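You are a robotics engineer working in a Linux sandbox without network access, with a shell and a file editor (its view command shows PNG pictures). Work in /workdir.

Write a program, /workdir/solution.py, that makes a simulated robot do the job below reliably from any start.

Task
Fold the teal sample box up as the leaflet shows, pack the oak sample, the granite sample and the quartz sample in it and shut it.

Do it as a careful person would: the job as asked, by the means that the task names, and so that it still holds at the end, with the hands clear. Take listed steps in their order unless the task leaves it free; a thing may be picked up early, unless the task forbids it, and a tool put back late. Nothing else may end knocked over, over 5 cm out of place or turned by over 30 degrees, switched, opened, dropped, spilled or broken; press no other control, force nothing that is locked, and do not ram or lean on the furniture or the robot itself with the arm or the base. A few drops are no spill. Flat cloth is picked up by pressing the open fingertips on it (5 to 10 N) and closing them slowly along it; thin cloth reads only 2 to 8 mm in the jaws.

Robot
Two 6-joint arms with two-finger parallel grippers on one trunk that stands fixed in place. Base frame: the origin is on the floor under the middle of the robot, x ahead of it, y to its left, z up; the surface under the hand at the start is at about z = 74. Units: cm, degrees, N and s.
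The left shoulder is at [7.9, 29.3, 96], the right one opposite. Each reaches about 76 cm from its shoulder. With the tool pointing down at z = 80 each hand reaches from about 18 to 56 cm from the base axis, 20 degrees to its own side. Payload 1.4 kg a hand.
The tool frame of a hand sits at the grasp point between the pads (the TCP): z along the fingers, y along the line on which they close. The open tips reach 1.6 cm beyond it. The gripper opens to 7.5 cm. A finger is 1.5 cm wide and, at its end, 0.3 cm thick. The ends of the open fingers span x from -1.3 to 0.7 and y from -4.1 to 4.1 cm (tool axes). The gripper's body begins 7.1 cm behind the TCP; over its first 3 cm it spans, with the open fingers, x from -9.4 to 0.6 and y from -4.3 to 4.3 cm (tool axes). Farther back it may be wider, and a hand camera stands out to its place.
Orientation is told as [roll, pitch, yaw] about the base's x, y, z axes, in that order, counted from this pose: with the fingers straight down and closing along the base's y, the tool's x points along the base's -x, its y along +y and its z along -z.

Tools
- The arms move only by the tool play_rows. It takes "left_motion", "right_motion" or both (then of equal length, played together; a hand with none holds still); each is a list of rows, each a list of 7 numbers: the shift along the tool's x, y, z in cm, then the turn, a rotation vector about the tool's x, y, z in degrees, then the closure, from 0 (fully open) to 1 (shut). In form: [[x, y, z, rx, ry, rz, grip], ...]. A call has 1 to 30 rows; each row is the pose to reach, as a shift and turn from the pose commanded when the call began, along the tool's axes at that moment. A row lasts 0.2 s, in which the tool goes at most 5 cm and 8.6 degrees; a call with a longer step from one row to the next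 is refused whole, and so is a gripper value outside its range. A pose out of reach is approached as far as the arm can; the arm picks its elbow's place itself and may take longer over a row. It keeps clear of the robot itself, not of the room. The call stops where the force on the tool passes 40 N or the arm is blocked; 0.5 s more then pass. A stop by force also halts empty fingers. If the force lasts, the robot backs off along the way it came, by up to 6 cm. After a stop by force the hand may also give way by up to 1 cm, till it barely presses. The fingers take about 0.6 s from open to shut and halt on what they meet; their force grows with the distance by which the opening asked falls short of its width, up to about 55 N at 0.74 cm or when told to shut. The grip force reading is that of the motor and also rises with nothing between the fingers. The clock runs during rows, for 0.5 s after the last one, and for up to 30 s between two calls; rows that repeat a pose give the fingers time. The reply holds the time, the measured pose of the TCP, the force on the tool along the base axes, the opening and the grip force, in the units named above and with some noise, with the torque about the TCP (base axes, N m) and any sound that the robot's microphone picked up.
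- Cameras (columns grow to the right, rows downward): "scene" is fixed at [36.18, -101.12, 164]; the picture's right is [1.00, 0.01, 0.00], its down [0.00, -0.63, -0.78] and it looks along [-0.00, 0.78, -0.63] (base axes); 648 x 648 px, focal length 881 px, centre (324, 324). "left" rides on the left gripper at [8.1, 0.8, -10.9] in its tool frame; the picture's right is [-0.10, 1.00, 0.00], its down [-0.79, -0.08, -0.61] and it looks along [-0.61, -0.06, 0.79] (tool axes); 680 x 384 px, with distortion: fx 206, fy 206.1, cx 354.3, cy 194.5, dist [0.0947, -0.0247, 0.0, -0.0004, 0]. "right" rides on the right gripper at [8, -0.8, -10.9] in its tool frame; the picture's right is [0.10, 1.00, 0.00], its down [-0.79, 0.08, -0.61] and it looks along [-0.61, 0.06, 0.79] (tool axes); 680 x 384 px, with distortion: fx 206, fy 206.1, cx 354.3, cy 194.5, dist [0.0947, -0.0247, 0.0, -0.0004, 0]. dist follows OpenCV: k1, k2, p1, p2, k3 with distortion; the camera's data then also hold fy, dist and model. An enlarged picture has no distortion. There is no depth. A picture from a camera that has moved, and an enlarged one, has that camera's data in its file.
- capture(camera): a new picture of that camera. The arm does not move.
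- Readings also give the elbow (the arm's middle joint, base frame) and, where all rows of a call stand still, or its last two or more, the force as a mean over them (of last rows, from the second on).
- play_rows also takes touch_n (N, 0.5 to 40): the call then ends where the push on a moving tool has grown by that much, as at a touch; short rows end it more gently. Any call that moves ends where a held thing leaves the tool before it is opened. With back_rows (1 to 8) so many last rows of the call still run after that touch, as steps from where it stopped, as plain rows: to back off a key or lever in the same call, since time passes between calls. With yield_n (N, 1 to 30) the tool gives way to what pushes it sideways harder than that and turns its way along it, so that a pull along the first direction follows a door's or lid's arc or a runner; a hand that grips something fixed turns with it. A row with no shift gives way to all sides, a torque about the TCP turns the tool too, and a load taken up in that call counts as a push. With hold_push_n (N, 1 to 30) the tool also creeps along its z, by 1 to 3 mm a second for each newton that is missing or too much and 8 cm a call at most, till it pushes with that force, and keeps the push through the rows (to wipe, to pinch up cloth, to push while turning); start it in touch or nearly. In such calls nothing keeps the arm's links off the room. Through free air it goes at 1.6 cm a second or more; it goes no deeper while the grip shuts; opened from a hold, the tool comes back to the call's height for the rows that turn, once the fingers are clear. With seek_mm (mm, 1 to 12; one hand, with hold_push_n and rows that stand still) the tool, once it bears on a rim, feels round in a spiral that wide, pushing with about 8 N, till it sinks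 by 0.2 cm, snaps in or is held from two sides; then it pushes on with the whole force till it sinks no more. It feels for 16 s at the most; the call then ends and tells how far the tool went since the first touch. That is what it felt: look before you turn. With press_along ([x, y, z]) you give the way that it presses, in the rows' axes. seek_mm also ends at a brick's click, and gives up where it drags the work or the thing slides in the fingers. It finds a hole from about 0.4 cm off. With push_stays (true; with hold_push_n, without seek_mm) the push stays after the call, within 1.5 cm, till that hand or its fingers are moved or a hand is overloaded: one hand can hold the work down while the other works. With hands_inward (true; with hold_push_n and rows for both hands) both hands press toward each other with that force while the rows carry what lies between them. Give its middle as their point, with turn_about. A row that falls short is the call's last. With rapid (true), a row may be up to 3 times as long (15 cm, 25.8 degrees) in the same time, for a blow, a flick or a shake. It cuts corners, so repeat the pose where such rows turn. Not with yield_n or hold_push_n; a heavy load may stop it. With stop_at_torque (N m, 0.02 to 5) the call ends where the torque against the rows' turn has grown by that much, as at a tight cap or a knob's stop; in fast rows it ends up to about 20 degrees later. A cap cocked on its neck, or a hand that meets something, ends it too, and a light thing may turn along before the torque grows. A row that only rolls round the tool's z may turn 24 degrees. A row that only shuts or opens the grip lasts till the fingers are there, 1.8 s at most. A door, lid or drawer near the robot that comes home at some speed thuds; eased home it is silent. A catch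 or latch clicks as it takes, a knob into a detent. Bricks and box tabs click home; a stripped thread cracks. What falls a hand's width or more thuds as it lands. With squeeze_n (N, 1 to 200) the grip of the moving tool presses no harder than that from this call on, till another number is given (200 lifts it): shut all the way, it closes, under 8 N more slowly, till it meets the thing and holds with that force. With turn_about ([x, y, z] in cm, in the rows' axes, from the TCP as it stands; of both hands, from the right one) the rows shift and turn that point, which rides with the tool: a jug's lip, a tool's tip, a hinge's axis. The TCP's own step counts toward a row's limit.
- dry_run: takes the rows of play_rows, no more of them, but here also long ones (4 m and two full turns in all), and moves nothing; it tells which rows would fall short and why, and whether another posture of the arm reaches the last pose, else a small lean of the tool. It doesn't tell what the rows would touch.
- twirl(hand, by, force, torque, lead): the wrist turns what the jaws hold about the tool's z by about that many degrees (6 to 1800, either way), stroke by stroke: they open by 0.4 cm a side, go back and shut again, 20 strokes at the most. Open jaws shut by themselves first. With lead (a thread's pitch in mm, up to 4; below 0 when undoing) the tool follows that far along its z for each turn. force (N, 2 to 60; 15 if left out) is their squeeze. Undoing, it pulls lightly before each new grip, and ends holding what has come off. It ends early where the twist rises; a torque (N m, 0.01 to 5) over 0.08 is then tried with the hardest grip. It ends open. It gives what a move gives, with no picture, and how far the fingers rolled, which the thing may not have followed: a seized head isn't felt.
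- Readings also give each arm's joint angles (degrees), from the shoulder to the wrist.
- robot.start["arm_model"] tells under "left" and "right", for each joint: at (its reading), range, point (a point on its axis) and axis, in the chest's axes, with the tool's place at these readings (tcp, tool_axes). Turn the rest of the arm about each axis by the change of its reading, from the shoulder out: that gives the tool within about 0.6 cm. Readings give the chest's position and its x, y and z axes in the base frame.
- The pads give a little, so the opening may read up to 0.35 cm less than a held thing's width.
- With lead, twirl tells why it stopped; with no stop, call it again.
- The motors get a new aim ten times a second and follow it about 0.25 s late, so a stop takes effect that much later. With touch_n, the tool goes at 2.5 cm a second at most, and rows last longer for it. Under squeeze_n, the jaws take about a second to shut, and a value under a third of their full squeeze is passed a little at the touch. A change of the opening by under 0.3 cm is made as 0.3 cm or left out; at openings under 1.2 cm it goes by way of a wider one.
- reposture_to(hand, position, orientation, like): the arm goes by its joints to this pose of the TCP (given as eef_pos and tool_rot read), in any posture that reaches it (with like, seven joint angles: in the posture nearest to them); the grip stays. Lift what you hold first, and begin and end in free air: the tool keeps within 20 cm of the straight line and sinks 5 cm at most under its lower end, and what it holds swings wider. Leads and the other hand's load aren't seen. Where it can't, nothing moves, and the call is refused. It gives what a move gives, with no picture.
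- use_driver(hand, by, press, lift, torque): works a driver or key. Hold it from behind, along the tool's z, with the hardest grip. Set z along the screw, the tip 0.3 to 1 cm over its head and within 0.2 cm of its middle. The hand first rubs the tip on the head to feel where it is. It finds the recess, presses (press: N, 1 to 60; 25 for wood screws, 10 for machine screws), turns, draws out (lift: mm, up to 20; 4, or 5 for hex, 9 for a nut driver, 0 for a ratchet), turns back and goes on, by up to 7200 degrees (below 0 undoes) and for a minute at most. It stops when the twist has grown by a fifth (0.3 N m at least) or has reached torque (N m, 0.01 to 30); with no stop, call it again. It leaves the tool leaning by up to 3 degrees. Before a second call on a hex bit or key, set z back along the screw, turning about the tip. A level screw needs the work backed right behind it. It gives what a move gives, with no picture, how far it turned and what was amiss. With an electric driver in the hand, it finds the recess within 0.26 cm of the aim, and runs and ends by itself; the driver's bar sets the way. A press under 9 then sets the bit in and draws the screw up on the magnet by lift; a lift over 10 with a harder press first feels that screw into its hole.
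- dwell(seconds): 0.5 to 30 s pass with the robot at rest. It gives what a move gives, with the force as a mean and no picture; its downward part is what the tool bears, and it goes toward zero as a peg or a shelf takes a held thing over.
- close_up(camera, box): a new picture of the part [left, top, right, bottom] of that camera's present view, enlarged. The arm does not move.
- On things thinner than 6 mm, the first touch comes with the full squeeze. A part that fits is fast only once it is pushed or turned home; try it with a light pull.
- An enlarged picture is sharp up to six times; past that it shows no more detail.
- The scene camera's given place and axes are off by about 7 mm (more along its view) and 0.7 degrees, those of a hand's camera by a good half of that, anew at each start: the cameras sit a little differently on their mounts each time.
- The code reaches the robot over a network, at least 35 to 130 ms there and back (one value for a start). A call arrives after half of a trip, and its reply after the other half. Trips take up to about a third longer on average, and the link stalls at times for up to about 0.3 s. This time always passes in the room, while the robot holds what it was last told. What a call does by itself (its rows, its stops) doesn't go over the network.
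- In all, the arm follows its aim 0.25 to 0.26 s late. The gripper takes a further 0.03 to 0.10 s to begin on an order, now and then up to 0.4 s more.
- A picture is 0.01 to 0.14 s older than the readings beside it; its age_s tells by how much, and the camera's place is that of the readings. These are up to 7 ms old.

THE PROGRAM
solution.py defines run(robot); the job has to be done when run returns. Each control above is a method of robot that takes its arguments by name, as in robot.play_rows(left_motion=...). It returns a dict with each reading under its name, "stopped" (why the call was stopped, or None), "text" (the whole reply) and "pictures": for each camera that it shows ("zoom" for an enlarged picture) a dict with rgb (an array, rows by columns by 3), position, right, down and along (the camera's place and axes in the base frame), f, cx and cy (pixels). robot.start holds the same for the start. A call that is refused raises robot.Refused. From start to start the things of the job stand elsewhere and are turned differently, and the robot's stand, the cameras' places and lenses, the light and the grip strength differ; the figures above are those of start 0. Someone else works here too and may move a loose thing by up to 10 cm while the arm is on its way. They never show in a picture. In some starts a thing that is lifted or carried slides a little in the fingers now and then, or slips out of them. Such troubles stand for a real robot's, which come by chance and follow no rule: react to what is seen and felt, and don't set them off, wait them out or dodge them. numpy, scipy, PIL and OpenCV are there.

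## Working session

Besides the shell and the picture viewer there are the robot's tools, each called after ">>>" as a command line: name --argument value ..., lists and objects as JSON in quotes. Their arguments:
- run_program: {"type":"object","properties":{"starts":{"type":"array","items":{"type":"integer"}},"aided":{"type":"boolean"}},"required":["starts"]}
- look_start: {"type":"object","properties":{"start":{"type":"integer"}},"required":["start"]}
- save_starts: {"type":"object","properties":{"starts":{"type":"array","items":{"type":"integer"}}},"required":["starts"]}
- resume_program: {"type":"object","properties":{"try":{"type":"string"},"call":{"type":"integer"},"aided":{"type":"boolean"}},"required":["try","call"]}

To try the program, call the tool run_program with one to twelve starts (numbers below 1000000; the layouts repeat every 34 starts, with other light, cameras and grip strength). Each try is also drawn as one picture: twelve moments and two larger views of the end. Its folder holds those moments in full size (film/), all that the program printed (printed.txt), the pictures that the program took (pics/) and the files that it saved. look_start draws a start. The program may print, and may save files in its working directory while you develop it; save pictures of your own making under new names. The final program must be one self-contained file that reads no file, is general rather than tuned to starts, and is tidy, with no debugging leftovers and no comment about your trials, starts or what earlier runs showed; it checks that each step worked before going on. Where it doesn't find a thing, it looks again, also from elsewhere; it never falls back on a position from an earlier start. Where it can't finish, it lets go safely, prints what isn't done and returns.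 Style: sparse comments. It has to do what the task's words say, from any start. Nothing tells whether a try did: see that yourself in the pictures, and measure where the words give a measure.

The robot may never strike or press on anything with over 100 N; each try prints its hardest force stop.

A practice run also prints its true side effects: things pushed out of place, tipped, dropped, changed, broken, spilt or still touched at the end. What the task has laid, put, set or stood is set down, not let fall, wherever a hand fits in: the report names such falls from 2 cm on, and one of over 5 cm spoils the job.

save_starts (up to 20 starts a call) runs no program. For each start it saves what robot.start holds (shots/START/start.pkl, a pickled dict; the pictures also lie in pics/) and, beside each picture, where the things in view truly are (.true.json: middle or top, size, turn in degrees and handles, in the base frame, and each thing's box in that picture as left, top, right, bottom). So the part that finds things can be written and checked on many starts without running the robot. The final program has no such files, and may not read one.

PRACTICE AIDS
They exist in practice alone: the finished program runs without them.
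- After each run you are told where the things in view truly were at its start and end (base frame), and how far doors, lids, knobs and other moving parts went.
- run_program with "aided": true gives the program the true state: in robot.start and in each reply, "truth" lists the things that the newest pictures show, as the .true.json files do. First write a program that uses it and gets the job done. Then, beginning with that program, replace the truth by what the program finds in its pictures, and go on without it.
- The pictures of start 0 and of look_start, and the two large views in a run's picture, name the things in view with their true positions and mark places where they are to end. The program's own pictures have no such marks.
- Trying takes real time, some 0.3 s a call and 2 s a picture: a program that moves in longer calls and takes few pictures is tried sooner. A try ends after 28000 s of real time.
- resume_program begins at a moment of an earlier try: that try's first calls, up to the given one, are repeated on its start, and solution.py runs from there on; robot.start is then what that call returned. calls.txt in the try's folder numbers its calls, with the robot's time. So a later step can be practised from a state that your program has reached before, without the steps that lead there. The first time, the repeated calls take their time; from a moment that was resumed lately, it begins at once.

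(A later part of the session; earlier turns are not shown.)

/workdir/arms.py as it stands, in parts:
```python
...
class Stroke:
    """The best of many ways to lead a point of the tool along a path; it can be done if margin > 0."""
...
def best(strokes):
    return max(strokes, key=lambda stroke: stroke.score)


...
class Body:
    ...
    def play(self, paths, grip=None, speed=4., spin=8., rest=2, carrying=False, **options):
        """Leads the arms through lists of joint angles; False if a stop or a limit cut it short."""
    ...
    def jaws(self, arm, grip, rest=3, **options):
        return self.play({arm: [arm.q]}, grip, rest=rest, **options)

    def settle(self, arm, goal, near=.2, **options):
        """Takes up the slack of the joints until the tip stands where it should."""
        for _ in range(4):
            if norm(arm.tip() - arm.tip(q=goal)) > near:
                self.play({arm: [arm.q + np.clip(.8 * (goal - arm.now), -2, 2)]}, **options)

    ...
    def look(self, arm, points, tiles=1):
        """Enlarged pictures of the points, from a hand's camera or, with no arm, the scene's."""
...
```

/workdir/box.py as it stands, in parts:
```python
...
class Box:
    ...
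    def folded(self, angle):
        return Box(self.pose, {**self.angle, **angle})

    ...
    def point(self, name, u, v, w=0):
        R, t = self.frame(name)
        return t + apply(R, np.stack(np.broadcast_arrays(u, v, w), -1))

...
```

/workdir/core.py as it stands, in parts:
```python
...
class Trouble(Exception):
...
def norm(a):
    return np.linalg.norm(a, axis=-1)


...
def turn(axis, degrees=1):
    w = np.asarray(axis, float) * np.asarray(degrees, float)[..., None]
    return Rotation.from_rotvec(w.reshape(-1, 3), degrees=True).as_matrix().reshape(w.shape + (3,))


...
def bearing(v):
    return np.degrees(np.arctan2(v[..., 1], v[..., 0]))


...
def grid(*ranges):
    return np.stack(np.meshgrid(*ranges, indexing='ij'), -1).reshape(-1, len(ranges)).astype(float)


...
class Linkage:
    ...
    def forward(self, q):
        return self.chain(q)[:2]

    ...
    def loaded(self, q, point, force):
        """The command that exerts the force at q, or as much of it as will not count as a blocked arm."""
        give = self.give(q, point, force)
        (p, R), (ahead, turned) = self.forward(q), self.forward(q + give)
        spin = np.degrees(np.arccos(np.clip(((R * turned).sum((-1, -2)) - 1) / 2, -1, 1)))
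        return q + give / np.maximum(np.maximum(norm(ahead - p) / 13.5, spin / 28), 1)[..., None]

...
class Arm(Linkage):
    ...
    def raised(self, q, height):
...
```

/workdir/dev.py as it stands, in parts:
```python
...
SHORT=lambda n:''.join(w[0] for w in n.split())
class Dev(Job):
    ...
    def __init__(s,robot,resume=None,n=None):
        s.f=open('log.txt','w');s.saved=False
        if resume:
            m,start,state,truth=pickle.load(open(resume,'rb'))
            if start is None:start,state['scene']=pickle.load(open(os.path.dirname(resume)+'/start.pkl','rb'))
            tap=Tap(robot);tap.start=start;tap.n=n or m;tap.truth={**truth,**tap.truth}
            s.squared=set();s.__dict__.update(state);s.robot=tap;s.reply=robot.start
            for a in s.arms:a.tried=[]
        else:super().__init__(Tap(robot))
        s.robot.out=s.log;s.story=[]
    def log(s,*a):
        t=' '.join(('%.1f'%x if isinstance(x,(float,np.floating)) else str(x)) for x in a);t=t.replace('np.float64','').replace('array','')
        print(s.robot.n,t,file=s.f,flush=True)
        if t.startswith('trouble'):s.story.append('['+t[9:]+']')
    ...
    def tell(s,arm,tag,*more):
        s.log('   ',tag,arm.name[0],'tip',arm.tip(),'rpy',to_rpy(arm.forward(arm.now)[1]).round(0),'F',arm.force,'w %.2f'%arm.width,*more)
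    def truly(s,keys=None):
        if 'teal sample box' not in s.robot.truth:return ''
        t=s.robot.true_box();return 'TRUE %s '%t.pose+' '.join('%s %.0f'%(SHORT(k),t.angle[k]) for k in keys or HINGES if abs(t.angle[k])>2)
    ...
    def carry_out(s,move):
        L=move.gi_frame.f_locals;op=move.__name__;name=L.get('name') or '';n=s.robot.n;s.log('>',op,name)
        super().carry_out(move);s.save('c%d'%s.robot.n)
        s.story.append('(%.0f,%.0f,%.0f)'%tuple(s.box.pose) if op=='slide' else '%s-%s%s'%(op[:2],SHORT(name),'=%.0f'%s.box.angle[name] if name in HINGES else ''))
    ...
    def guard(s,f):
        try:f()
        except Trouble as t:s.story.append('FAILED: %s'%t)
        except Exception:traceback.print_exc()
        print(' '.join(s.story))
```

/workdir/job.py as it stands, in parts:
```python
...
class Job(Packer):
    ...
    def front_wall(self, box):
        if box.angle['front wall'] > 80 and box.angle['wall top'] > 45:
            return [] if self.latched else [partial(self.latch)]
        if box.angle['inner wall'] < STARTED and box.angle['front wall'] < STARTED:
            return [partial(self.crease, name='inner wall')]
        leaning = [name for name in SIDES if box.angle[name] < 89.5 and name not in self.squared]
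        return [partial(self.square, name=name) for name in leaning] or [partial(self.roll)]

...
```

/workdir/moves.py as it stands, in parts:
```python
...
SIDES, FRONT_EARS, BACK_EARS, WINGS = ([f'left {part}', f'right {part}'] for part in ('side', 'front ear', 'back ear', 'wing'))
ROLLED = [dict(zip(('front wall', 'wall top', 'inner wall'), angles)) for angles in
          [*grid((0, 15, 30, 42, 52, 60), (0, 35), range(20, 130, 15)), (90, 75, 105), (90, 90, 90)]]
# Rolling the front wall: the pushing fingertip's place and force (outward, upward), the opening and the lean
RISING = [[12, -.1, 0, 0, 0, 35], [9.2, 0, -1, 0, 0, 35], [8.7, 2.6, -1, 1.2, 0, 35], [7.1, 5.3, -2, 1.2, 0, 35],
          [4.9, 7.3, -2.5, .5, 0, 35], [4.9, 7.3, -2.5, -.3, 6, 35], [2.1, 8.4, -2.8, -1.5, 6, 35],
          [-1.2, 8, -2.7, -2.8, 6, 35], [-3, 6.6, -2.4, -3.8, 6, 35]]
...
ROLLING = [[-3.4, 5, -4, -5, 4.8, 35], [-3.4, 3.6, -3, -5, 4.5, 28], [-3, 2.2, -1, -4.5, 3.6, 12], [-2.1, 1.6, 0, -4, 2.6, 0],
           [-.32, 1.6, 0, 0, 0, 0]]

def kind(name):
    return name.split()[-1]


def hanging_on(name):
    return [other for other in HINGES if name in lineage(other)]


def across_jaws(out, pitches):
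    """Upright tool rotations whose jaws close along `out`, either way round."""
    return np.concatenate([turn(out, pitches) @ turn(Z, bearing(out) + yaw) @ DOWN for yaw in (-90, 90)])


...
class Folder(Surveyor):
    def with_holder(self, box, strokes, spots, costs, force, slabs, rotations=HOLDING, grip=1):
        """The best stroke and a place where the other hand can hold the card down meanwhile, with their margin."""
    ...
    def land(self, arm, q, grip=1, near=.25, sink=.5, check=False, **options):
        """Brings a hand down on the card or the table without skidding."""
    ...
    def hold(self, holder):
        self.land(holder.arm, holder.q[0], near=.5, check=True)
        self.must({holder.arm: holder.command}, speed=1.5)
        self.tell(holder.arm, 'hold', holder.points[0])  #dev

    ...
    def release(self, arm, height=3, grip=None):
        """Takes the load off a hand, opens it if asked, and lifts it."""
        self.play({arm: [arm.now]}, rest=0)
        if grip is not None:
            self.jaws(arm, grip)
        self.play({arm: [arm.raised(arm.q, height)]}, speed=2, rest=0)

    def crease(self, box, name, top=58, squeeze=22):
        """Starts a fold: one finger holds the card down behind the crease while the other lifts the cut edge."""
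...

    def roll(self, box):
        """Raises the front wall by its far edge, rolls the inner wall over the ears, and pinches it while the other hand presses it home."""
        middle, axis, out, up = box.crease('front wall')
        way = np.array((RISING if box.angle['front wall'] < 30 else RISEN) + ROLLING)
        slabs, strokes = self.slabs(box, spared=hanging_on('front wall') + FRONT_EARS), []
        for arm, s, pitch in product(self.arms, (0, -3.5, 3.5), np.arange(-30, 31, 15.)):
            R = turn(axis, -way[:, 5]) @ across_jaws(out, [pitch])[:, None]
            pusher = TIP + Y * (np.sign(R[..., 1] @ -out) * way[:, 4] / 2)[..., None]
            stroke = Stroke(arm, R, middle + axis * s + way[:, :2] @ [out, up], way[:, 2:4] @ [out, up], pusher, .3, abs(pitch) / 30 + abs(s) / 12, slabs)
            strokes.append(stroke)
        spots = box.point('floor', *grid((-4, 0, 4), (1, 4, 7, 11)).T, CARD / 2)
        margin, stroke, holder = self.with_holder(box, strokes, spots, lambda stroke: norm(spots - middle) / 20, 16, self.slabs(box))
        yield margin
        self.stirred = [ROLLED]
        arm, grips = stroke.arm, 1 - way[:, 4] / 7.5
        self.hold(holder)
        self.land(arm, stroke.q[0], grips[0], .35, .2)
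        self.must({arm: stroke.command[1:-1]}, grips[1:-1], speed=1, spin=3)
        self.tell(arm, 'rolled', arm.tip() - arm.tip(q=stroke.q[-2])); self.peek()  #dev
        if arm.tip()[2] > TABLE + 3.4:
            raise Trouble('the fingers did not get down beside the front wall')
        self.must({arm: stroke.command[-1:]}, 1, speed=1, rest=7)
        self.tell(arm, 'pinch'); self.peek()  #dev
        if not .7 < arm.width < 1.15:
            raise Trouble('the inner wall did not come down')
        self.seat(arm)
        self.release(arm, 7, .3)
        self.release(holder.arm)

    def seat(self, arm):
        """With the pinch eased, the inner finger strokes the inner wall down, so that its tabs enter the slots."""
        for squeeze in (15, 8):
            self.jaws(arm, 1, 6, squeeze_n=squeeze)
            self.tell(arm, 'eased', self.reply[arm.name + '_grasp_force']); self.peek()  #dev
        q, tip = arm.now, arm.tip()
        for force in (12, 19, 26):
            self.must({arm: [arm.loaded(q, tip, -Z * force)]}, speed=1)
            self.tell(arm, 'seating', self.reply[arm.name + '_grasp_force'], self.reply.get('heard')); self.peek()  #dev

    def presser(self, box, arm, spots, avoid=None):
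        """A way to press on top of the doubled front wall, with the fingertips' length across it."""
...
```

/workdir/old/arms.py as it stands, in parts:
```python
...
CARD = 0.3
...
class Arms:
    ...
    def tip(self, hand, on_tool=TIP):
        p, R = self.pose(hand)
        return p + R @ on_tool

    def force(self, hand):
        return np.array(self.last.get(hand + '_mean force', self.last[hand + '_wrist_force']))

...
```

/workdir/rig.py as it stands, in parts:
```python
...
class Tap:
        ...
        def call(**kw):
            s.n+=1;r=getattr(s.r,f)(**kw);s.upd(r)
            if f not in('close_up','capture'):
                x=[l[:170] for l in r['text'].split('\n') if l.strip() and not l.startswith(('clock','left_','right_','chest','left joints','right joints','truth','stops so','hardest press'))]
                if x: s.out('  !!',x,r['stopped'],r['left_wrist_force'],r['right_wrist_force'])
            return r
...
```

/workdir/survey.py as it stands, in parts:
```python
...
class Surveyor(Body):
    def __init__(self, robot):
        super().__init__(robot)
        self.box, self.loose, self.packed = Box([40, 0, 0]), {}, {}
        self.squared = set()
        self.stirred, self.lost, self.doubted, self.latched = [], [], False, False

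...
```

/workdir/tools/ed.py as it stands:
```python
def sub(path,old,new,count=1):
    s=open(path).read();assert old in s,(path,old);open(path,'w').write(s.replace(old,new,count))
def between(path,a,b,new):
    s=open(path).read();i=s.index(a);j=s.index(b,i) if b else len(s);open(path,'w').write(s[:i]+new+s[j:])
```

```bash
cd /workdir; cat runs/075_start25/log.txt | cut -c1-220
```

```text
215 rolling the front wall [('roll', None)] [1.3]
215 > roll 
218 confirm 0.92 [-0.1  0.2 -0. ]
222     hold r tip [44.  -8.6 74. ] rpy [ 12.   7. -29.] F [ 0.1  0.8 14.7] w 0.00 [43.9 -8.3 74.3]
228     rolled l tip [44.2 -0.1 75.8] rpy [ -1. -14.  -4.] F [-1.5  0.7  3.3] w 2.55 [-0.3 -0.2  0. ]
229        TRUE [ 43.8  -7.8 176. ] ls 90 rs 91 lfe 90 rfe 90 lbe -18 rbe -43 fw 88 wt 79 iw 76
230     pinch l tip [44.3  0.6 75.9] rpy [ -0. -14.  -4.] F [ 0.7 -0.4  1.9] w 0.84
231        TRUE [ 43.9  -7.8 176. ] ls 90 rs 91 lfe 90 rfe 90 lbe -18 rbe -43 fw 90 wt 69 iw 111
232     eased l tip [44.3  0.6 75.9] rpy [ -0. -14.  -4.] F [ 0.4 -0.1  0.9] w 0.87 18.8
233        TRUE [ 43.9  -7.8 176. ] ls 90 rs 91 lfe 90 rfe 90 lbe -18 rbe -43 fw 90 wt 69 iw 111
234     eased l tip [44.3  0.6 75.9] rpy [ -0. -14.  -4.] F [ 0.5 -0.4  1. ] w 0.91 7.6
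235        TRUE [ 43.9  -7.8 176. ] ls 90 rs 91 lfe 90 rfe 90 lbe -18 rbe -43 fw 90 wt 69 iw 111
236     seating l tip [44.2  0.7 75.7] rpy [  0. -14.  -4.] F [0.3 0.1 9.7] w 0.91 8.2 None
237        TRUE [ 43.9  -7.8 176. ] ls 90 rs 91 lfe 90 rfe 90 lbe -18 rbe -43 fw 90 wt 69 iw 111
238     seating l tip [43.9  0.8 74.3] rpy [  1. -13.  -4.] F [ 1.3 -1.6 11. ] w 0.91 8.3 None
239        TRUE [ 43.9  -7.8 176. ] ls 90 rs 91 lfe 90 rfe 90 lbe -18 rbe -43 fw 90 wt 72 iw 108
240     seating l tip [43.8  0.9 74. ] rpy [  1. -13.  -4.] F [ 0.6 -0.1 18.9] w 0.91 8.0 None
241        TRUE [ 43.9  -7.8 176. ] ls 90 rs 91 lfe 90 rfe 90 lbe -18 rbe -43 fw 90 wt 72 iw 108
253   seen 0.80 [ 43.9  -7.3 176. ] ls 90(0.9) rs 93(1.0) lfe 88(0.6) rfe 88(0.6) lbe -19(0.9) rbe -43(0.9) fw 54(0.7) wt 35(0.2) iw 50(0.3) TRUE [ 43.9  -7.8 176. ] ls 90 rs 91 lfe 89 rfe 90 lbe -18 rbe -43 fw 52 wt 40 
253 rolling the front wall [('roll', None)] [2.3]
253 > roll 
256 confirm 0.77 [-0.1  0.2  0.1]
260     hold r tip [ 43.5 -11.6  73.9] rpy [ 14.  -0. -60.] F [ 0.8  0.4 14.4] w 0.00 [ 43.6 -11.3  74.3]
265     rolled l tip [40.6 -0.1 76.1] rpy [-1.  1. -4.] F [-1.6 -0.1  2.6] w 2.62 [-0.3 -0.3  0.4]
266        TRUE [ 43.8  -8.  177. ] ls 90 rs 92 lfe 90 rfe 92 lbe -18 rbe -43 fw 88 wt 37 iw 113
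267     pinch l tip [40.7  0.7 76. ] rpy [ 0.  1. -4.] F [ 0.2 -0.8 -0.7] w 0.84
268        TRUE [ 43.8  -8.  177. ] ls 90 rs 92 lfe 90 rfe 90 lbe -18 rbe -43 fw 91 wt 57 iw 122
269     eased l tip [40.7  0.7 76. ] rpy [ 0.  0. -4.] F [ 0.4 -0.9  0.8] w 0.84 47.0
270        TRUE [ 43.8  -8.  177. ] ls 90 rs 92 lfe 90 rfe 90 lbe -18 rbe -43 fw 91 wt 57 iw 122
271     eased l tip [40.7  0.7 76. ] rpy [ 0.  0. -4.] F [ 0.3 -0.8  1. ] w 0.84 46.0
272        TRUE [ 43.8  -8.  177. ] ls 90 rs 92 lfe 90 rfe 90 lbe -18 rbe -43 fw 91 wt 57 iw 122
273     seating l tip [40.7  0.8 75.8] rpy [ 1.  0. -4.] F [-0.3  0.2  9.4] w 0.87 10.3 None
274        TRUE [ 43.8  -8.  177. ] ls 90 rs 92 lfe 90 rfe 90 lbe -18 rbe -43 fw 90 wt 59 iw 120
275     seating l tip [40.7  0.8 75.1] rpy [ 1.  1. -4.] F [-0.6  0.5 15. ] w 0.91 10.2 None
276        TRUE [ 43.8  -8.  177. ] ls 90 rs 92 lfe 90 rfe 90 lbe -18 rbe -43 fw 90 wt 60 iw 119
277     seating l tip [40.6  0.9 73.9] rpy [ 1.  1. -4.] F [-0.8  0.  18.8] w 0.91 11.8 None
278        TRUE [ 43.8  -8.  177. ] ls 90 rs 92 lfe 90 rfe 90 lbe -18 rbe -43 fw 90 wt 61 iw 119
290   seen 0.90 [ 43.9  -7.5 176.3] ls 91(0.9) rs 93(1.0) lfe 87(0.8) rfe 88(0.8) lbe -20(0.9) rbe -42(0.9) fw 51(0.8) wt 34(0.4) iw 65(0.8) TRUE [ 43.8  -8.  177. ] ls 90 rs 92 lfe 89 rfe 90 lbe -18 rbe -43 fw 52 wt 28 
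290 rolling the front wall [('roll', None)] [2.3]
290 > roll 
293 confirm 0.88 [-0.1  0.4 -0.1]
297     hold r tip [ 43.6 -11.8  74. ] rpy [12. -8. -1.] F [-0.1  0.1 14.2] w 0.00 [ 43.6 -11.4  74.3]
303     rolled l tip [43.8 -0.3 75.1] rpy [ -1. -14.  -4.] F [-1.4 -0.1  0.7] w 2.55 [-0.5 -0.2 -0.7]
304        TRUE [ 43.8  -8.1 177. ] ls 91 rs 92 lfe 90 rfe 90 lbe -18 rbe -43 fw 89 wt 43 iw 114
305     pinch l tip [44.   0.4 75.1] rpy [  0. -14.  -4.] F [ 0.9 -1.4 -1.6] w 0.84
306        TRUE [ 43.8  -8.1 177. ] ls 91 rs 92 lfe 90 rfe 90 lbe -18 rbe -43 fw 91 wt 57 iw 123
307     eased l tip [44.   0.4 75.1] rpy [  0. -14.  -4.] F [ 0.8 -1.1 -1.2] w 0.87 18.6
308        TRUE [ 43.8  -8.1 177. ] ls 91 rs 92 lfe 90 rfe 90 lbe -18 rbe -43 fw 91 wt 58 iw 121
309     eased l tip [44.   0.4 75.1] rpy [  0. -14.  -4.] F [ 0.9 -1.2 -1.6] w 0.91 7.2
310        TRUE [ 43.8  -8.1 177. ] ls 91 rs 92 lfe 90 rfe 90 lbe -18 rbe -43 fw 90 wt 59 iw 120
311     seating l tip [43.8  0.5 74.9] rpy [  1. -14.  -4.] F [ 0.2 -0.5 10.5] w 0.91 7.5 None
312        TRUE [ 43.8  -8.1 177. ] ls 91 rs 92 lfe 90 rfe 90 lbe -18 rbe -43 fw 90 wt 60 iw 119
313     seating l tip [43.7  0.6 74. ] rpy [  1. -14.  -4.] F [ 0.9 -1.  14.8] w 0.91 8.5 None
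314        TRUE [ 43.8  -8.1 177. ] ls 91 rs 92 lfe 90 rfe 90 lbe -18 rbe -43 fw 90 wt 61 iw 119
315     seating l tip [43.5  0.7 73.9] rpy [  1. -13.  -4.] F [ 0.2 -0.5 21.4] w 0.91 8.3 None
316        TRUE [ 43.8  -8.1 177. ] ls 91 rs 92 lfe 90 rfe 90 lbe -18 rbe -43 fw 90 wt 61 iw 119
328   seen 0.90 [ 43.9  -7.6 176.5] ls 91(0.9) rs 92(1.0) lfe 87(0.9) rfe 88(0.9) lbe -19(0.9) rbe -42(0.9) fw 51(0.9) wt 35(0.6) iw 65(0.8) TRUE [ 43.8  -8.1 177. ] ls 90 rs 92 lfe 89 rfe 90 lbe -18 rbe -43 fw 52 wt 28 
328 rolling the front wall [('roll', None)] [2.]
328 > roll 
331 confirm 0.89 [-0.1  0.3  0.1]
335     hold r tip [ 43.6 -11.9  74. ] rpy [ 13.  -8. -31.] F [ 0.6  0.5 12.9] w 0.00 [ 43.6 -11.6  74.3]
340   !! ['stopped in row 27 (left hand): the held thing left the tool; the commanded pose is now the measured one'] stopped in row 27 (left hand): the held thing left the tool; the commanded pose is now the measured one
341     rolled l tip [40.8 -0.1 75.4] rpy [-0.  0. -4.] F [-1.7  0.6  2.1] w 2.58 [-0.  -0.  -0.4]
342        TRUE [ 43.8  -7.9 177. ] ls 91 rs 92 lfe 90 rfe 90 lbe -18 rbe -43 fw 88 wt 47 iw 110
343     pinch l tip [40.9  0.4 75.3] rpy [ 0. -0. -3.] F [ 1.8 -1.6 -0.8] w 0.84
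344        TRUE [ 43.9  -8.3 177. ] ls 91 rs 92 lfe 90 rfe 90 lbe -18 rbe -43 fw 91 wt 56 iw 123
345     eased l tip [40.9  0.4 75.3] rpy [ 0. -0. -3.] F [ 2.2 -1.8  0.1] w 0.87 18.4
346        TRUE [ 43.8  -8.3 177. ] ls 91 rs 92 lfe 90 rfe 90 lbe -18 rbe -43 fw 91 wt 58 iw 121
347     eased l tip [40.9  0.4 75.3] rpy [ 0. -0. -3.] F [ 0.8 -0.9 -0.1] w 0.91 8.1
348        TRUE [ 43.8  -8.3 177. ] ls 91 rs 92 lfe 90 rfe 90 lbe -18 rbe -43 fw 90 wt 59 iw 120
349     seating l tip [40.9  0.5 75.1] rpy [ 1. -0. -3.] F [-1.1  0.2 10. ] w 0.91 7.3 None
350        TRUE [ 43.8  -8.3 177. ] ls 91 rs 92 lfe 90 rfe 90 lbe -18 rbe -43 fw 90 wt 60 iw 119
351     seating l tip [40.9  0.6 74. ] rpy [ 1. -0. -4.] F [-1.5  1.1 14.2] w 0.91 9.6 None
352        TRUE [ 43.9  -8.2 177. ] ls 91 rs 92 lfe 90 rfe 90 lbe -18 rbe -43 fw 90 wt 60 iw 119
353     seating l tip [40.9  0.7 73.9] rpy [ 1. -0. -3.] F [-1.   0.4 21.3] w 0.91 8.9 None
354        TRUE [ 43.9  -8.2 177. ] ls 91 rs 92 lfe 90 rfe 90 lbe -18 rbe -43 fw 90 wt 60 iw 119
368   seen 0.89 [ 43.9  -6.7 175.5] ls 91(0.9) rs 93(1.0) lfe 87(0.9) rfe 88(0.8) lbe -19(0.9) rbe -42(0.9) fw 51(0.9) wt 35(0.4) iw 65(0.8) TRUE [ 43.8  -7.3 176. ] ls 90 rs 92 lfe 89 rfe 90 lbe -18 rbe -43 fw 52 wt 28 
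```

```bash
cd /workdir
cat > exp.py <<'E'
from dev import *
import moves
class T(Dev):
    def must(j,paths,*grip,**o):
        (arm,p),=list(paths.items())[:1]
        if grip and np.ndim(grip[0]) and len(p)>4:
            j.play({arm:p[:j.skip]},grip[0][:j.skip],**o)
            for i in range(j.skip,len(p)):
                j.play({arm:p[i:i+1]},grip[0][i:i+1],**o)
                H,_,out,_=j.box.crease('front wall');R=arm.forward(arm.now)[1];t=arm.tip(TIP+Y*np.sign(R[:,1]@-out)*arm.width/2)-H
                j.look(None,H+grid((-13,13),(-13,13),(0,5)))
                j.log(i+1,'tip %.1f %.1f F %.1f %.1f w %.1f'%(t@out,t[2],-arm.force@out,-arm.force[2],arm.width),j.truly(['front wall','wall top','inner wall','back wall']))
            return
        super().must(paths,*grip,**o)
    def peek(j,*a,**k):
        H=j.box.crease('front wall')[0];j.look(None,H+grid((-13,13),(-13,13),(0,5)));j.log('      ',j.truly(['front wall','wall top','inner wall']))
    def survey(j):j.peek()
def go(robot,rising=None,rolling=None,skip=3,ck='069_start25/c215'):
    if rising:moves.RISING[:]=rising
    if rolling:moves.ROLLING[:]=rolling
    j=T(robot,'/workdir/runs/%s.pkl'%ck);j.skip=skip
    def f():
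        m=j.roll(j.box);next(m);j.carry_out(m)
    j.guard(f)
E
cat > solution.py <<'E'
import sys;sys.path.insert(0,'/workdir')
from exp import *
def run(robot):go(robot)
E
```

```text
(no output)
```

>>> resume_program --try "069_start25" --call 215 --aided true

```text
start 25: the program ran to its end; ended at 433 s after 49 calls; force stops 0; side effects: none; picture: runs/076_start25/film.png
truly, at the start (base frame, cm): teal sample box middle [43.9, -6.8, 74.1], turned 176.0 degrees; oak sample middle [32.9, 24.1, 75.0], turned -172.0 degrees; teal sample box inside top [43.9, -6.9, 74.3], turned 176.0 degrees; granite sample middle [25.8, -47.2, 75.0], turned 180.0 degrees; quartz sample middle [39.5, -45.6, 75.0], turned -164.0 degrees; teal sample box right lid wing middle [31.5, -27.1, 74.1], turned to 0.0 degrees (shut 90.0, open 0.0); teal sample box lid flap middle [42.0, -37.1, 74.1], turned to 0.0 degrees (shut 90.0, open 0.0); teal sample box lid middle [42.6, -27.4, 74.1], turned to 0.0 degrees (shut 90.0, open 0.0); teal sample box right back ear middle [31.2, -16.5, 74.1], turned to 0.0 degrees (shut 90.0, open 0.0); teal sample box back wall middle [43.3, -17.4, 74.1], turned to -0.0 degrees (shut 90.0, open 0.0); teal sample box left lid wing middle [53.6, -28.5, 74.1], turned to 0.0 degrees (shut 90.0, open 0.0); teal sample box right side middle [31.8, -6.0, 74.1], turned to 0.0 degrees (shut 90.0, open 0.0); teal sample box inner wall middle [45.0, 9.4, 74.1], turned to 0.0 degrees (shut 90.0, open 0.0); teal sample box right front ear middle [32.6, 4.7, 74.1], turned to -0.0 degrees (shut 90.0, open 0.0); teal sample box wall top middle [44.8, 6.6, 74.1], turned to -0.0 degrees (shut 90.0, open 0.0); teal sample box left back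 ear middle [55.3, -18.1, 74.1], turned to 0.0 degrees (shut 90.0, open 0.0)
truly, at the end (base frame, cm): teal sample box middle [43.9, -7.8, 74.1], turned 176.0 degrees; oak sample middle [32.9, 24.1, 75.0], turned -172.0 degrees; teal sample box inside top [43.8, -8.0, 74.3], turned 176.0 degrees; granite sample middle [25.8, -47.2, 75.0], turned 180.0 degrees; quartz sample middle [39.5, -45.6, 75.0], turned -164.0 degrees; teal sample box inner wall middle [44.4, 1.2, 79.7], turned to 65.4 degrees (shut 90.0, open 0.0); teal sample box wall top middle [44.6, 3.3, 78.4], turned to 37.8 degrees (shut 90.0, open 0.0); teal sample box front wall middle [44.5, 1.8, 76.1], turned to 51.7 degrees (shut 90.0, open 0.0); teal sample box right front ear middle [37.7, 0.4, 76.5], turned to 89.6 degrees (shut 90.0, open 0.0); teal sample box right side middle [34.3, -7.2, 76.6], turned to 91.4 degrees (shut 90.0, open 0.0); teal sample box back wall middle [43.1, -18.4, 74.2], turned to 0.0 degrees (shut 90.0, open 0.0); teal sample box left front ear middle [51.1, -0.4, 76.6], turned to 88.8 degrees (shut 90.0, open 0.0); teal sample box left side middle [53.5, -8.5, 76.6], turned to 89.4 degrees (shut 90.0, open 0.0); teal sample box right back ear middle [31.7, -16.9, 76.6], turned to -43.2 degrees (shut 90.0, open 0.0); teal sample box left back ear middle [53.6, -18.9, 76.6], turned to -17.8 degrees (shut 90.0, open 0.0); teal sample box lid middle [42.5, -28.5, 74.2], turned to -0.1 degrees (shut 90.0, open 0.0)
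truly, parts that move: teal sample box right lid wing turns from 90 (shut) to 0 (open) degrees: 0 at the start, 0 to 0.3 on the way, 0.3 at the end; teal sample box lid flap turns from 90 (shut) to 0 (open) degrees: 0 at the start, 0 to 0 on the way, 0 at the end; teal sample box lid turns from 90 (shut) to 0 (open) degrees: 0 at the start, -0.1 to 0 on the way, -0.1 at the end; teal sample box right back ear turns from 90 (shut) to 0 (open) degrees: 0 at the start, -43.2 to 0 on the way, -43.2 at the end; teal sample box back wall turns from 90 (shut) to 0 (open) degrees: -0 at the start, -0 to -0 on the way, 0 at the end; teal sample box left lid wing turns from 90 (shut) to 0 (open) degrees: 0 at the start, 0 to 0 on the way, 0 at the end; teal sample box right side turns from 90 (shut) to 0 (open) degrees: 0 at the start, 0 to 91.5 on the way, 91.4 at the end; teal sample box inner wall turns from 90 (shut) to 0 (open) degrees: 0 at the start, 0 to 111.6 on the way, 65.4 at the end
ro-
```

```bash
cd /workdir; cat runs/076_start25/log.txt | cut -c1-140
```

```text
215 > roll 
218 confirm 0.93 [-0.1  0.2  0. ]
222     hold r tip [43.8 -8.7 74. ] rpy [ 12.   7. -29.] F [ 0.  -0.  13.8] w 0.00 [43.9 -8.3 74.3]
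229 4 tip 5.2 6.3 F -3.0 1.2 w 0.0 TRUE [ 43.8  -7.8 176. ] fw 36 wt 9 iw 36
231 5 tip 4.4 7.6 F -1.0 0.2 w 6.0 TRUE [ 43.8  -7.8 176. ] fw 48 wt 7 iw 32
233 6 tip 2.2 8.2 F -2.5 -1.2 w 6.0 TRUE [ 43.8  -7.8 176. ] fw 59 wt 9 iw 37
235 7 tip -1.3 8.1 F -1.9 -1.7 w 6.0 TRUE [ 43.8  -7.8 176. ] fw 83 wt 9 iw 37
237 8 tip -3.0 7.0 F -2.4 -4.5 w 6.0 TRUE [ 43.8  -7.8 176. ] fw 91 wt 14 iw 48
239 9 tip -3.5 5.4 F -3.3 -4.5 w 4.8 TRUE [ 43.8  -7.8 176. ] fw 91 wt 34 iw 57
241 10 tip -3.8 4.2 F -2.2 -4.8 w 4.5 TRUE [ 43.8  -7.8 176. ] fw 90 wt 48 iw 60
243 11 tip -3.3 2.4 F -0.6 -3.6 w 3.7 TRUE [ 43.8  -7.8 176. ] fw 87 wt 66 iw 71
245 12 tip -2.3 1.6 F -0.3 -2.9 w 2.6 TRUE [ 43.8  -7.8 176. ] fw 88 wt 72 iw 84
245     rolled l tip [44.2 -0.1 75.7] rpy [ -1. -15.  -4.] F [-1.7  0.4  2.9] w 2.58 [-0.3 -0.2 -0.1]
246        TRUE [ 43.8  -7.8 176. ] fw 88 wt 72 iw 84
247     pinch l tip [44.3  0.6 75.7] rpy [ -0. -14.  -4.] F [ 1.5 -0.6  1. ] w 0.84
248        TRUE [ 43.9  -7.8 176. ] fw 90 wt 68 iw 112
249     eased l tip [44.3  0.6 75.7] rpy [ -0. -14.  -4.] F [ 1.  -1.   0.9] w 0.87 19.0
250        TRUE [ 43.9  -7.8 176. ] fw 90 wt 68 iw 112
251     eased l tip [44.3  0.5 75.7] rpy [ -0. -14.  -4.] F [ 0.3 -0.4  0.6] w 0.91 6.9
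252        TRUE [ 43.9  -7.8 176. ] fw 90 wt 68 iw 112
253     seating l tip [44.2  0.6 75.6] rpy [  0. -14.  -4.] F [ 0.2 -0.2  9.6] w 0.91 7.8 None
254        TRUE [ 43.9  -7.8 176. ] fw 90 wt 68 iw 112
255     seating l tip [43.9  0.8 74.1] rpy [  1. -13.  -4.] F [ 0.9 -1.  10.9] w 0.91 8.3 None
256        TRUE [ 43.9  -7.8 176. ] fw 90 wt 70 iw 110
257     seating l tip [43.7  1.  73.9] rpy [  1. -13.  -4.] F [ 1.1 -1.4 19.9] w 0.91 8.1 None
258        TRUE [ 43.8  -7.8 176. ] fw 90 wt 70 iw 110
264        TRUE [ 43.9  -7.8 176. ] fw 52 wt 38 iw 65
```

```bash
cd /workdir && cat > solution.py <<'E'
import sys;sys.path.insert(0,'/workdir')
from exp import *
def run(robot):go(robot,
 [[12,-.1,0,0,0,35],[9.2,0,-1,0,0,35],[8.5,2.6,-1,1.2,0,35],[6.4,5,-2.5,1,0,35],[4.2,6.4,-3,0,0,35],[4.2,6.4,-3,-.5,6,35],[1.7,7.1,-3.3,-1.5,6,35],[-.9,6.9,-3.5,-3,5,35],[-1.8,6.1,-4,-8,4,35]],
 [[-2.2,5,-3,-9.5,3.8,35],[-2.2,3.8,-2,-10.5,3.3,25],[-2.1,2.6,0,-10,2.8,12],[-2.1,1.6,0,-5,2.6,0],[-.32,1.6,0,0,0,0]])
E
```

```text
(no output)
```

>>> resume_program --try "069_start25" --call 215 --aided true

```text
start 25: the program ran to its end; ended at 433 s after 49 calls; force stops 0; side effects: none; picture: runs/077_start25/film.png
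truly, at the start (base frame, cm): teal sample box middle [43.9, -6.8, 74.1], turned 176.0 degrees; oak sample middle [32.9, 24.1, 75.0], turned -172.0 degrees; teal sample box inside top [43.9, -6.9, 74.3], turned 176.0 degrees; granite sample middle [25.8, -47.2, 75.0], turned 180.0 degrees; quartz sample middle [39.5, -45.6, 75.0], turned -164.0 degrees; teal sample box right lid wing middle [31.5, -27.1, 74.1], turned to 0.0 degrees (shut 90.0, open 0.0); teal sample box lid flap middle [42.0, -37.1, 74.1], turned to 0.0 degrees (shut 90.0, open 0.0); teal sample box lid middle [42.6, -27.4, 74.1], turned to 0.0 degrees (shut 90.0, open 0.0); teal sample box right back ear middle [31.2, -16.5, 74.1], turned to 0.0 degrees (shut 90.0, open 0.0); teal sample box back wall middle [43.3, -17.4, 74.1], turned to -0.0 degrees (shut 90.0, open 0.0); teal sample box left lid wing middle [53.6, -28.5, 74.1], turned to 0.0 degrees (shut 90.0, open 0.0); teal sample box right side middle [31.8, -6.0, 74.1], turned to 0.0 degrees (shut 90.0, open 0.0); teal sample box inner wall middle [45.0, 9.4, 74.1], turned to 0.0 degrees (shut 90.0, open 0.0); teal sample box right front ear middle [32.6, 4.7, 74.1], turned to -0.0 degrees (shut 90.0, open 0.0); teal sample box wall top middle [44.8, 6.6, 74.1], turned to -0.0 degrees (shut 90.0, open 0.0); teal sample box left back ear middle [55.3, -18.1, 74.1], turned to 0.0 degrees (shut 90.0, open 0.0)
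truly, at the end (base frame, cm): teal sample box middle [43.9, -7.9, 74.2], turned 176.0 degrees; oak sample middle [32.9, 24.1, 75.0], turned -172.0 degrees; teal sample box inside top [43.8, -8.0, 74.3], turned 176.0 degrees; granite sample middle [25.8, -47.2, 75.0], turned 180.0 degrees; quartz sample middle [39.5, -45.6, 75.0], turned -164.0 degrees; teal sample box wall top middle [44.4, 0.0, 79.1], turned to 80.4 degrees (shut 90.0, open 0.0); teal sample box inner wall middle [44.3, -0.4, 76.8], turned to 98.7 degrees (shut 90.0, open 0.0); teal sample box front wall middle [44.4, 0.3, 76.6], turned to 89.5 degrees (shut 90.0, open 0.0); teal sample box right front ear middle [37.7, 0.4, 76.5], turned to 89.6 degrees (shut 90.0, open 0.0); teal sample box back wall middle [43.1, -18.5, 74.2], turned to 0.0 degrees (shut 90.0, open 0.0); teal sample box right side middle [34.3, -7.2, 76.6], turned to 91.3 degrees (shut 90.0, open 0.0); teal sample box left front ear middle [51.1, -0.5, 76.6], turned to 89.6 degrees (shut 90.0, open 0.0); teal sample box left side middle [53.5, -8.5, 76.6], turned to 89.9 degrees (shut 90.0, open 0.0); teal sample box right back ear middle [31.8, -16.9, 76.6], turned to -43.2 degrees (shut 90.0, open 0.0); teal sample box left back ear middle [53.6, -19.0, 76.6], turned to -17.8 degrees (shut 90.0, open 0.0); teal sample box lid middle [42.5, -28.5, 74.2], turned to -0.0 degrees (shut 90.0, open 0.0)
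truly, parts that move: teal sample box right lid wing turns from 90 (shut) to 0 (open) degrees: 0 at the start, 0 to 0.3 on the way, 0.3 at the end; teal sample box lid flap turns from 90 (shut) to 0 (open) degrees: 0 at the start, 0 to 0 on the way, 0 at the end; teal sample box lid turns from 90 (shut) to 0 (open) degrees: 0 at the start, 0 to 0 on the way, -0 at the end; teal sample box right back ear turns from 90 (shut) to 0 (open) degrees: 0 at the start, -43.2 to 0 on the way, -43.2 at the end; teal sample box back wall turns from 90 (shut) to 0 (open) degrees: -0 at the start, -0 to -0 on the way, 0 at the end; teal sample box left lid wing turns from 90 (shut) to 0 (open) degrees: 0 at the start, 0 to 0 on the way, 0 at the end; teal sample box right side turns from 90 (shut) to 0 (open) degrees: 0 at the start, 0 to 91.5 on the way, 91.3 at the end; teal sample box inner wall turns from 90 (shut) to 0 (open) degrees: 0 at the start, 0 to 111.5 on the way, 98.7 at the end
ro-
```

```bash
cd /workdir; cat runs/077_start25/log.txt | cut -c1-140
```

```text
215 > roll 
218 confirm 0.92 [-0.1  0.2 -0. ]
222     hold r tip [44.  -8.6 74. ] rpy [ 12.   7. -29.] F [ 0.1  0.8 14.7] w 0.00 [43.9 -8.3 74.3]
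229 4 tip 4.9 5.5 F -4.8 -0.1 w 0.0 TRUE [ 43.8  -7.8 176. ] fw 31 wt 12 iw 45
231 5 tip 3.5 6.9 F -1.6 -0.8 w 6.0 TRUE [ 43.8  -7.8 176. ] fw 53 wt 7 iw 33
233 6 tip 1.6 7.3 F -2.6 -1.1 w 6.0 TRUE [ 43.8  -7.8 176. ] fw 67 wt 8 iw 34
235 7 tip -1.0 6.9 F -2.6 -1.5 w 5.0 TRUE [ 43.8  -7.8 176. ] fw 90 wt 7 iw 32
237 8 tip -1.4 6.1 F -5.0 -8.5 w 4.0 TRUE [ 43.8  -7.8 176. ] fw 91 wt 15 iw 45
239 9 tip -1.9 5.0 F -2.8 -8.6 w 4.0 TRUE [ 43.8  -7.8 176. ] fw 91 wt 48 iw 47
241 10 tip -2.4 2.7 F 0.9 -4.8 w 3.3 TRUE [ 43.8  -7.8 176. ] fw 88 wt 92 iw 46
243 11 tip -1.9 0.9 F 1.3 -2.9 w 2.8 TRUE [ 43.8  -7.8 176. ] fw 89 wt 97 iw 62
245 12 tip -2.2 0.8 F -0.4 -1.4 w 2.5 TRUE [ 43.8  -7.8 176. ] fw 89 wt 97 iw 62
245     rolled l tip [43.5  0.  74.9] rpy [ -1. -13.  -4.] F [-1.9  0.6  1.4] w 2.51 [-1.  -0.  -0.8]
246        TRUE [ 43.8  -7.8 176. ] fw 89 wt 97 iw 62
247     pinch l tip [43.5  0.6 75. ] rpy [ -0. -12.  -4.] F [ 2.  -2.4 -0.6] w 0.84
248        TRUE [ 43.9  -7.9 176. ] fw 90 wt 69 iw 112
249     eased l tip [43.5  0.6 75. ] rpy [ -0. -12.  -4.] F [ 0.1 -1.  -1.8] w 0.87 18.6
250        TRUE [ 43.9  -7.9 176. ] fw 90 wt 69 iw 111
251     eased l tip [43.5  0.6 75. ] rpy [ -0. -12.  -4.] F [-0.2 -0.9 -1.9] w 0.91 6.9
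252        TRUE [ 43.9  -7.9 176. ] fw 90 wt 69 iw 111
253     seating l tip [43.3  0.7 74.8] rpy [ -0. -12.  -4.] F [-0.2 -0.3  9. ] w 0.91 8.3 None
254        TRUE [ 43.9  -7.9 176. ] fw 90 wt 77 iw 104
255   !! ['heard: click, click'] None [1.6, 0.0, 15.0] [-0.4, 0.1, 16.1]
255     seating l tip [43.2  0.8 74. ] rpy [  0. -12.  -4.] F [ 0.7 -1.1 14.9] w 0.91 8.2 click, click
256        TRUE [ 43.9  -7.9 176. ] fw 90 wt 81 iw 100
257     seating l tip [43.2  1.  73.9] rpy [  0. -12.  -4.] F [ 0.1 -0.5 22.4] w 0.91 8.6 None
258        TRUE [ 43.9  -7.9 176. ] fw 90 wt 81 iw 100
264        TRUE [ 43.9  -7.9 176. ] fw 90 wt 80 iw 99
```

```bash
cd /workdir
python - <<'E'
import sys;sys.path.insert(0,'tools')
from ed import *
between('moves.py',"RISING = [","\n\ndef kind","""RISING = [[12, -.1, 0, 0, 0, 35], [9.2, 0, -1, 0, 0, 35], [8.5, 2.6, -1, 1.2, 0, 35], [6.4, 5, -2.5, 1, 0, 35],
          [4.2, 6.4, -3, 0, 0, 35], [4.2, 6.4, -3, -.5, 6, 35], [1.7, 7.1, -3.3, -1.5, 6, 35], [-.9, 6.9, -3.5, -3, 5, 35],
          [-1.8, 6.1, -4, -8, 4, 35]]
RISEN = [[-.9, 6.6, 0, 0, 7.5, 35], [-4.2, 6.2, -2, 0, 7.5, 35], [-5.6, 6.5, -8, 0, 7.5, 35], [-2.6, 5.6, -7, 0, 3.8, 40]]
ROLLING = [[-2.2, 5, -3, -9.5, 3.8, 35], [-2.2, 3.8, -2, -10.5, 3.3, 25], [-2.1, 2.7, 0, -8, 2.8, 12], [-2.1, 1.8, 0, -3, 2.6, 0],
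           [-.32, 1.8, 0, 0, 0, 0]]
""")
between('moves.py',"    def roll(self, box):",None,'''    def roll(self, box):
        """Raises the front wall by its far edge, rolls the inner wall over the ears, and pinches the two together."""
        middle, axis, out, up = box.crease('front wall')
        way = np.array((RISING if box.angle['front wall'] < 30 else RISEN) + ROLLING)
        slabs, strokes = self.slabs(box, spared=hanging_on('front wall') + FRONT_EARS), []
        for arm, s, pitch in product(self.arms, (0, -3.5, 3.5), np.arange(-30, 31, 15.)):
            R = turn(axis, -way[:, 5]) @ across_jaws(out, [pitch])[:, None]
            pusher = TIP + Y * (np.sign(R[..., 1] @ -out) * way[:, 4] / 2)[..., None]
            strokes.append(Stroke(arm, R, middle + axis * s + way[:, :2] @ [out, up], way[:, 2:4] @ [out, up], pusher, .3,
                                  abs(pitch) / 30 + abs(s) / 12, slabs))
        spots = box.point('floor', *grid((-4, 0, 4), (1, 4, 7, 11)).T, CARD / 2)
        margin, stroke, holder = self.with_holder(box, strokes, spots, lambda stroke: norm(spots - middle) / 20, 16, self.slabs(box))
        yield margin
        self.stirred = [ROLLED]
        arm, grips = stroke.arm, 1 - way[:, 4] / 7.5
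        self.hold(holder)
        self.land(arm, stroke.q[0], grips[0], .35, .2)
        self.must({arm: stroke.command[1:-1]}, grips[1:-1], speed=1, spin=3)
        self.tell(arm, 'rolled', arm.tip() - arm.tip(q=stroke.q[-2])); self.peek()  #dev
        if arm.tip()[2] > TABLE + 3.6:
            raise Trouble('the fingers did not get down beside the front wall')
        self.settle(arm, stroke.q[-2], 1.1)
        self.must({arm: [arm.now + stroke.q[-1] - stroke.q[-2]]}, 1, speed=1, rest=7)
        self.tell(arm, 'pinch'); self.peek()  #dev
        if not .7 < arm.width < 1.15:
            raise Trouble('the inner wall did not come down')
        self.seat(arm)
        self.release(arm, 7, .3)
        self.release(holder.arm)

    def seat(self, arm):
        """With the pinch eased, the inner finger strokes the inner wall down, so that its tabs enter the slots."""
        for squeeze in (15, 8, 8, 200, 8):
            self.jaws(arm, 1, 6, squeeze_n=squeeze)
            self.tell(arm, 'eased', self.reply[arm.name + '_grasp_force'])  #dev
            if self.reply[arm.name + '_grasp_force'] < 12:
                break
        self.must({arm: [arm.loaded(arm.now, arm.tip(), -24 * Z)]}, speed=.5, rest=4)
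        self.listen()
        self.tell(arm, 'seated', self.reply.get('heard')); self.peek()  #dev

    def listen(self):
        self.clicked |= 'click' in (self.reply.get('heard') or '')

    def latch(self, box):
        """Presses the doubled front wall home, with the fingertips' length across it."""
        middle, axis, out, _ = box.crease('front wall')
        roll, pitch, yaw = grid(range(-24, 25, 12), (-12, 0, 12), (-25, 0, 25, 155, 180, 205)).T
        R = turn(out, roll) @ turn(axis, pitch) @ turn(Z, bearing(out) + yaw) @ DOWN
        slabs = self.slabs(box.folded(ROLLED[-1]), hanging_on('front wall') + SIDES, FRONT_EARS)
        stroke = best(Stroke(arm, R, [middle + axis * s - out * .5 + 5.3 * Z], -26 * Z, cost=(roll / 30) ** 2 + (pitch / 15) ** 2 + abs(s) / 10, slabs=slabs)
                      for arm in self.arms for s in (0, -4, 4))
        yield stroke.margin
        self.stirred = [ROLLED]
        arm, q, spot = stroke.arm, stroke.q[0], stroke.points[0]
        self.land(arm, arm.raised(q, .3), near=.12, check=True)
        self.tell(arm, 'landed', spot)  #dev
        for force in (14, 22, 29):
            self.must({arm: [arm.loaded(q, spot, -Z * force)]}, speed=1)
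            self.listen()
            self.tell(arm, 'latch', spot, self.reply.get('heard')); self.peek()  #dev
            if arm.tip()[2] < spot[2] - 2:
                raise Trouble('the finger missed the top of the wall')
        self.pressed = True
        self.release(arm)
''')
sub('survey.py',"self.stirred, self.lost, self.doubted, self.latched = [], [], False, False","self.stirred, self.lost, self.doubted, self.clicked, self.pressed = [], [], False, False, False")
sub('job.py',"return [] if self.latched else","return [] if self.clicked and self.pressed else")
sub('dev.py',"s.squared=set();","s.squared=set();s.clicked=s.pressed=False;")
E
grep -n latched *.py
cat > solution.py <<'E'
import sys;sys.path.insert(0,'/workdir')
from dev import *
def run(robot):
    j=Dev(robot,'/workdir/runs/069_start25/c215.pkl')
    j.guard(j.finish)
E
```

```text
mock.py:42:        if op=='roll':s.latched=True;b.angle.update({'front wall':90,'wall top':90,'inner wall':90})
mock.py:43:        if op=='latch':s.latched=True;b.angle.update({'wall top':90,'inner wall':90})
```

>>> resume_program --try "069_start25" --call 215 --aided true

```text
start 25: the program ran to its end; ended at 901 s after 357 calls; force stops 0; side effects: none; picture: runs/078_start25/film.png
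truly, at the start (base frame, cm): teal sample box middle [43.9, -6.8, 74.1], turned 176.0 degrees; oak sample middle [32.9, 24.1, 75.0], turned -172.0 degrees; teal sample box inside top [43.9, -6.9, 74.3], turned 176.0 degrees; granite sample middle [25.8, -47.2, 75.0], turned 180.0 degrees; quartz sample middle [39.5, -45.6, 75.0], turned -164.0 degrees; teal sample box right lid wing middle [31.5, -27.1, 74.1], turned to 0.0 degrees (shut 90.0, open 0.0); teal sample box lid flap middle [42.0, -37.1, 74.1], turned to 0.0 degrees (shut 90.0, open 0.0); teal sample box lid middle [42.6, -27.4, 74.1], turned to 0.0 degrees (shut 90.0, open 0.0); teal sample box right back ear middle [31.2, -16.5, 74.1], turned to 0.0 degrees (shut 90.0, open 0.0); teal sample box back wall middle [43.3, -17.4, 74.1], turned to -0.0 degrees (shut 90.0, open 0.0); teal sample box left lid wing middle [53.6, -28.5, 74.1], turned to 0.0 degrees (shut 90.0, open 0.0); teal sample box right side middle [31.8, -6.0, 74.1], turned to 0.0 degrees (shut 90.0, open 0.0); teal sample box inner wall middle [45.0, 9.4, 74.1], turned to 0.0 degrees (shut 90.0, open 0.0); teal sample box right front ear middle [32.6, 4.7, 74.1], turned to -0.0 degrees (shut 90.0, open 0.0); teal sample box wall top middle [44.8, 6.6, 74.1], turned to -0.0 degrees (shut 90.0, open 0.0); teal sample box left back ear middle [55.3, -18.1, 74.1], turned to 0.0 degrees (shut 90.0, open 0.0)
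truly, at the end (base frame, cm): teal sample box middle [44.3, -7.7, 74.2], turned 180.0 degrees; oak sample middle [32.9, 24.1, 75.0], turned -172.0 degrees; teal sample box inside top [44.3, -7.9, 74.3], turned 180.0 degrees; granite sample middle [25.8, -47.2, 75.0], turned 180.0 degrees; quartz sample middle [39.5, -45.6, 75.0], turned -164.0 degrees; teal sample box right lid wing middle [33.2, -28.7, 75.0], turned to 26.7 degrees (shut 90.0, open 0.0); teal sample box right back ear middle [37.4, -15.4, 76.5], turned to 91.3 degrees (shut 90.0, open 0.0); teal sample box lid middle [44.1, -28.4, 74.1], turned to 0.0 degrees (shut 90.0, open 0.0); teal sample box lid flap middle [44.0, -38.1, 74.2], turned to 0.1 degrees (shut 90.0, open 0.0); teal sample box back wall middle [44.2, -18.3, 74.2], turned to -0.0 degrees (shut 90.0, open 0.0); teal sample box right side middle [34.7, -7.6, 76.6], turned to 91.6 degrees (shut 90.0, open 0.0); teal sample box left back ear middle [51.0, -15.6, 76.5], turned to 90.5 degrees (shut 90.0, open 0.0); teal sample box left lid wing middle [55.0, -28.8, 74.9], turned to 24.7 degrees (shut 90.0, open 0.0); teal sample box right front ear middle [37.7, 0.2, 76.5], turned to 89.6 degrees (shut 90.0, open 0.0); teal sample box wall top middle [44.3, 0.1, 79.0], turned to 91.5 degrees (shut 90.0, open 0.0); teal sample box left side middle [53.9, -7.8, 76.6], turned to 91.2 degrees (shut 90.0, open 0.0)
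truly, parts that move: teal sample box right lid wing turns from 90 (shut) to 0 (open) degrees: 0 at the start, 0 to 51.7 on the way, 26.7 at the end; teal sample box lid flap turns from 90 (shut) to 0 (open) degrees: 0 at the start, 0 to 0.1 on the way, 0.1 at the end; teal sample box lid turns from 90 (shut) to 0 (open) degrees: 0 at the start, 0 to 0.1 on the way, 0 at the end; teal sample box right back ear turns from 90 (shut) to 0 (open) degrees: 0 at the start, -43.2 to 172 on the way, 91.3 at the end; teal sample box back wall turns from 90 (shut) to 0 (open) degrees: -0 at the start, -0.6 to 0.8 on the way, -0 at the end; teal sample box left lid wing turns from 90 (shut) to 0 (open) degrees: 0 at the start, 0 to 24.7 on the way, 24.7 at the end; teal sample box right side turns from 90 (shut) to 0 (open) degrees: 0 at the start, 0 to 91.6 on the way, 91.6 at the end; teal sample box inner wall turns from 90 (shut) to 0 (open) degrees: 0 at the start, 0 to 111.1 on the way, 87.6 at the end
<sides@215> <ears@215> ro- la- <wall@271> tu-rbe=91 [a move was cut short] tu-lbe=-20 tu-lbe=93 cr-lw=23 cr-rw=26 [a move was cut short] sw-lw=24 [a move was cut short] sw-lw=24 [a move was cut short] sw-rw=26 [a move was cut short] sw-rw=26 [a move was cut short] sw-rw=26 [a move was cut short] sw-lw=24 [a move was cut short] sw-rw=27 [a move was cut short] sw-lw=24 [a move was cut short] sw-rw=26 [a move was cut short] sw-lw=24 FAILED: raising the wings
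```

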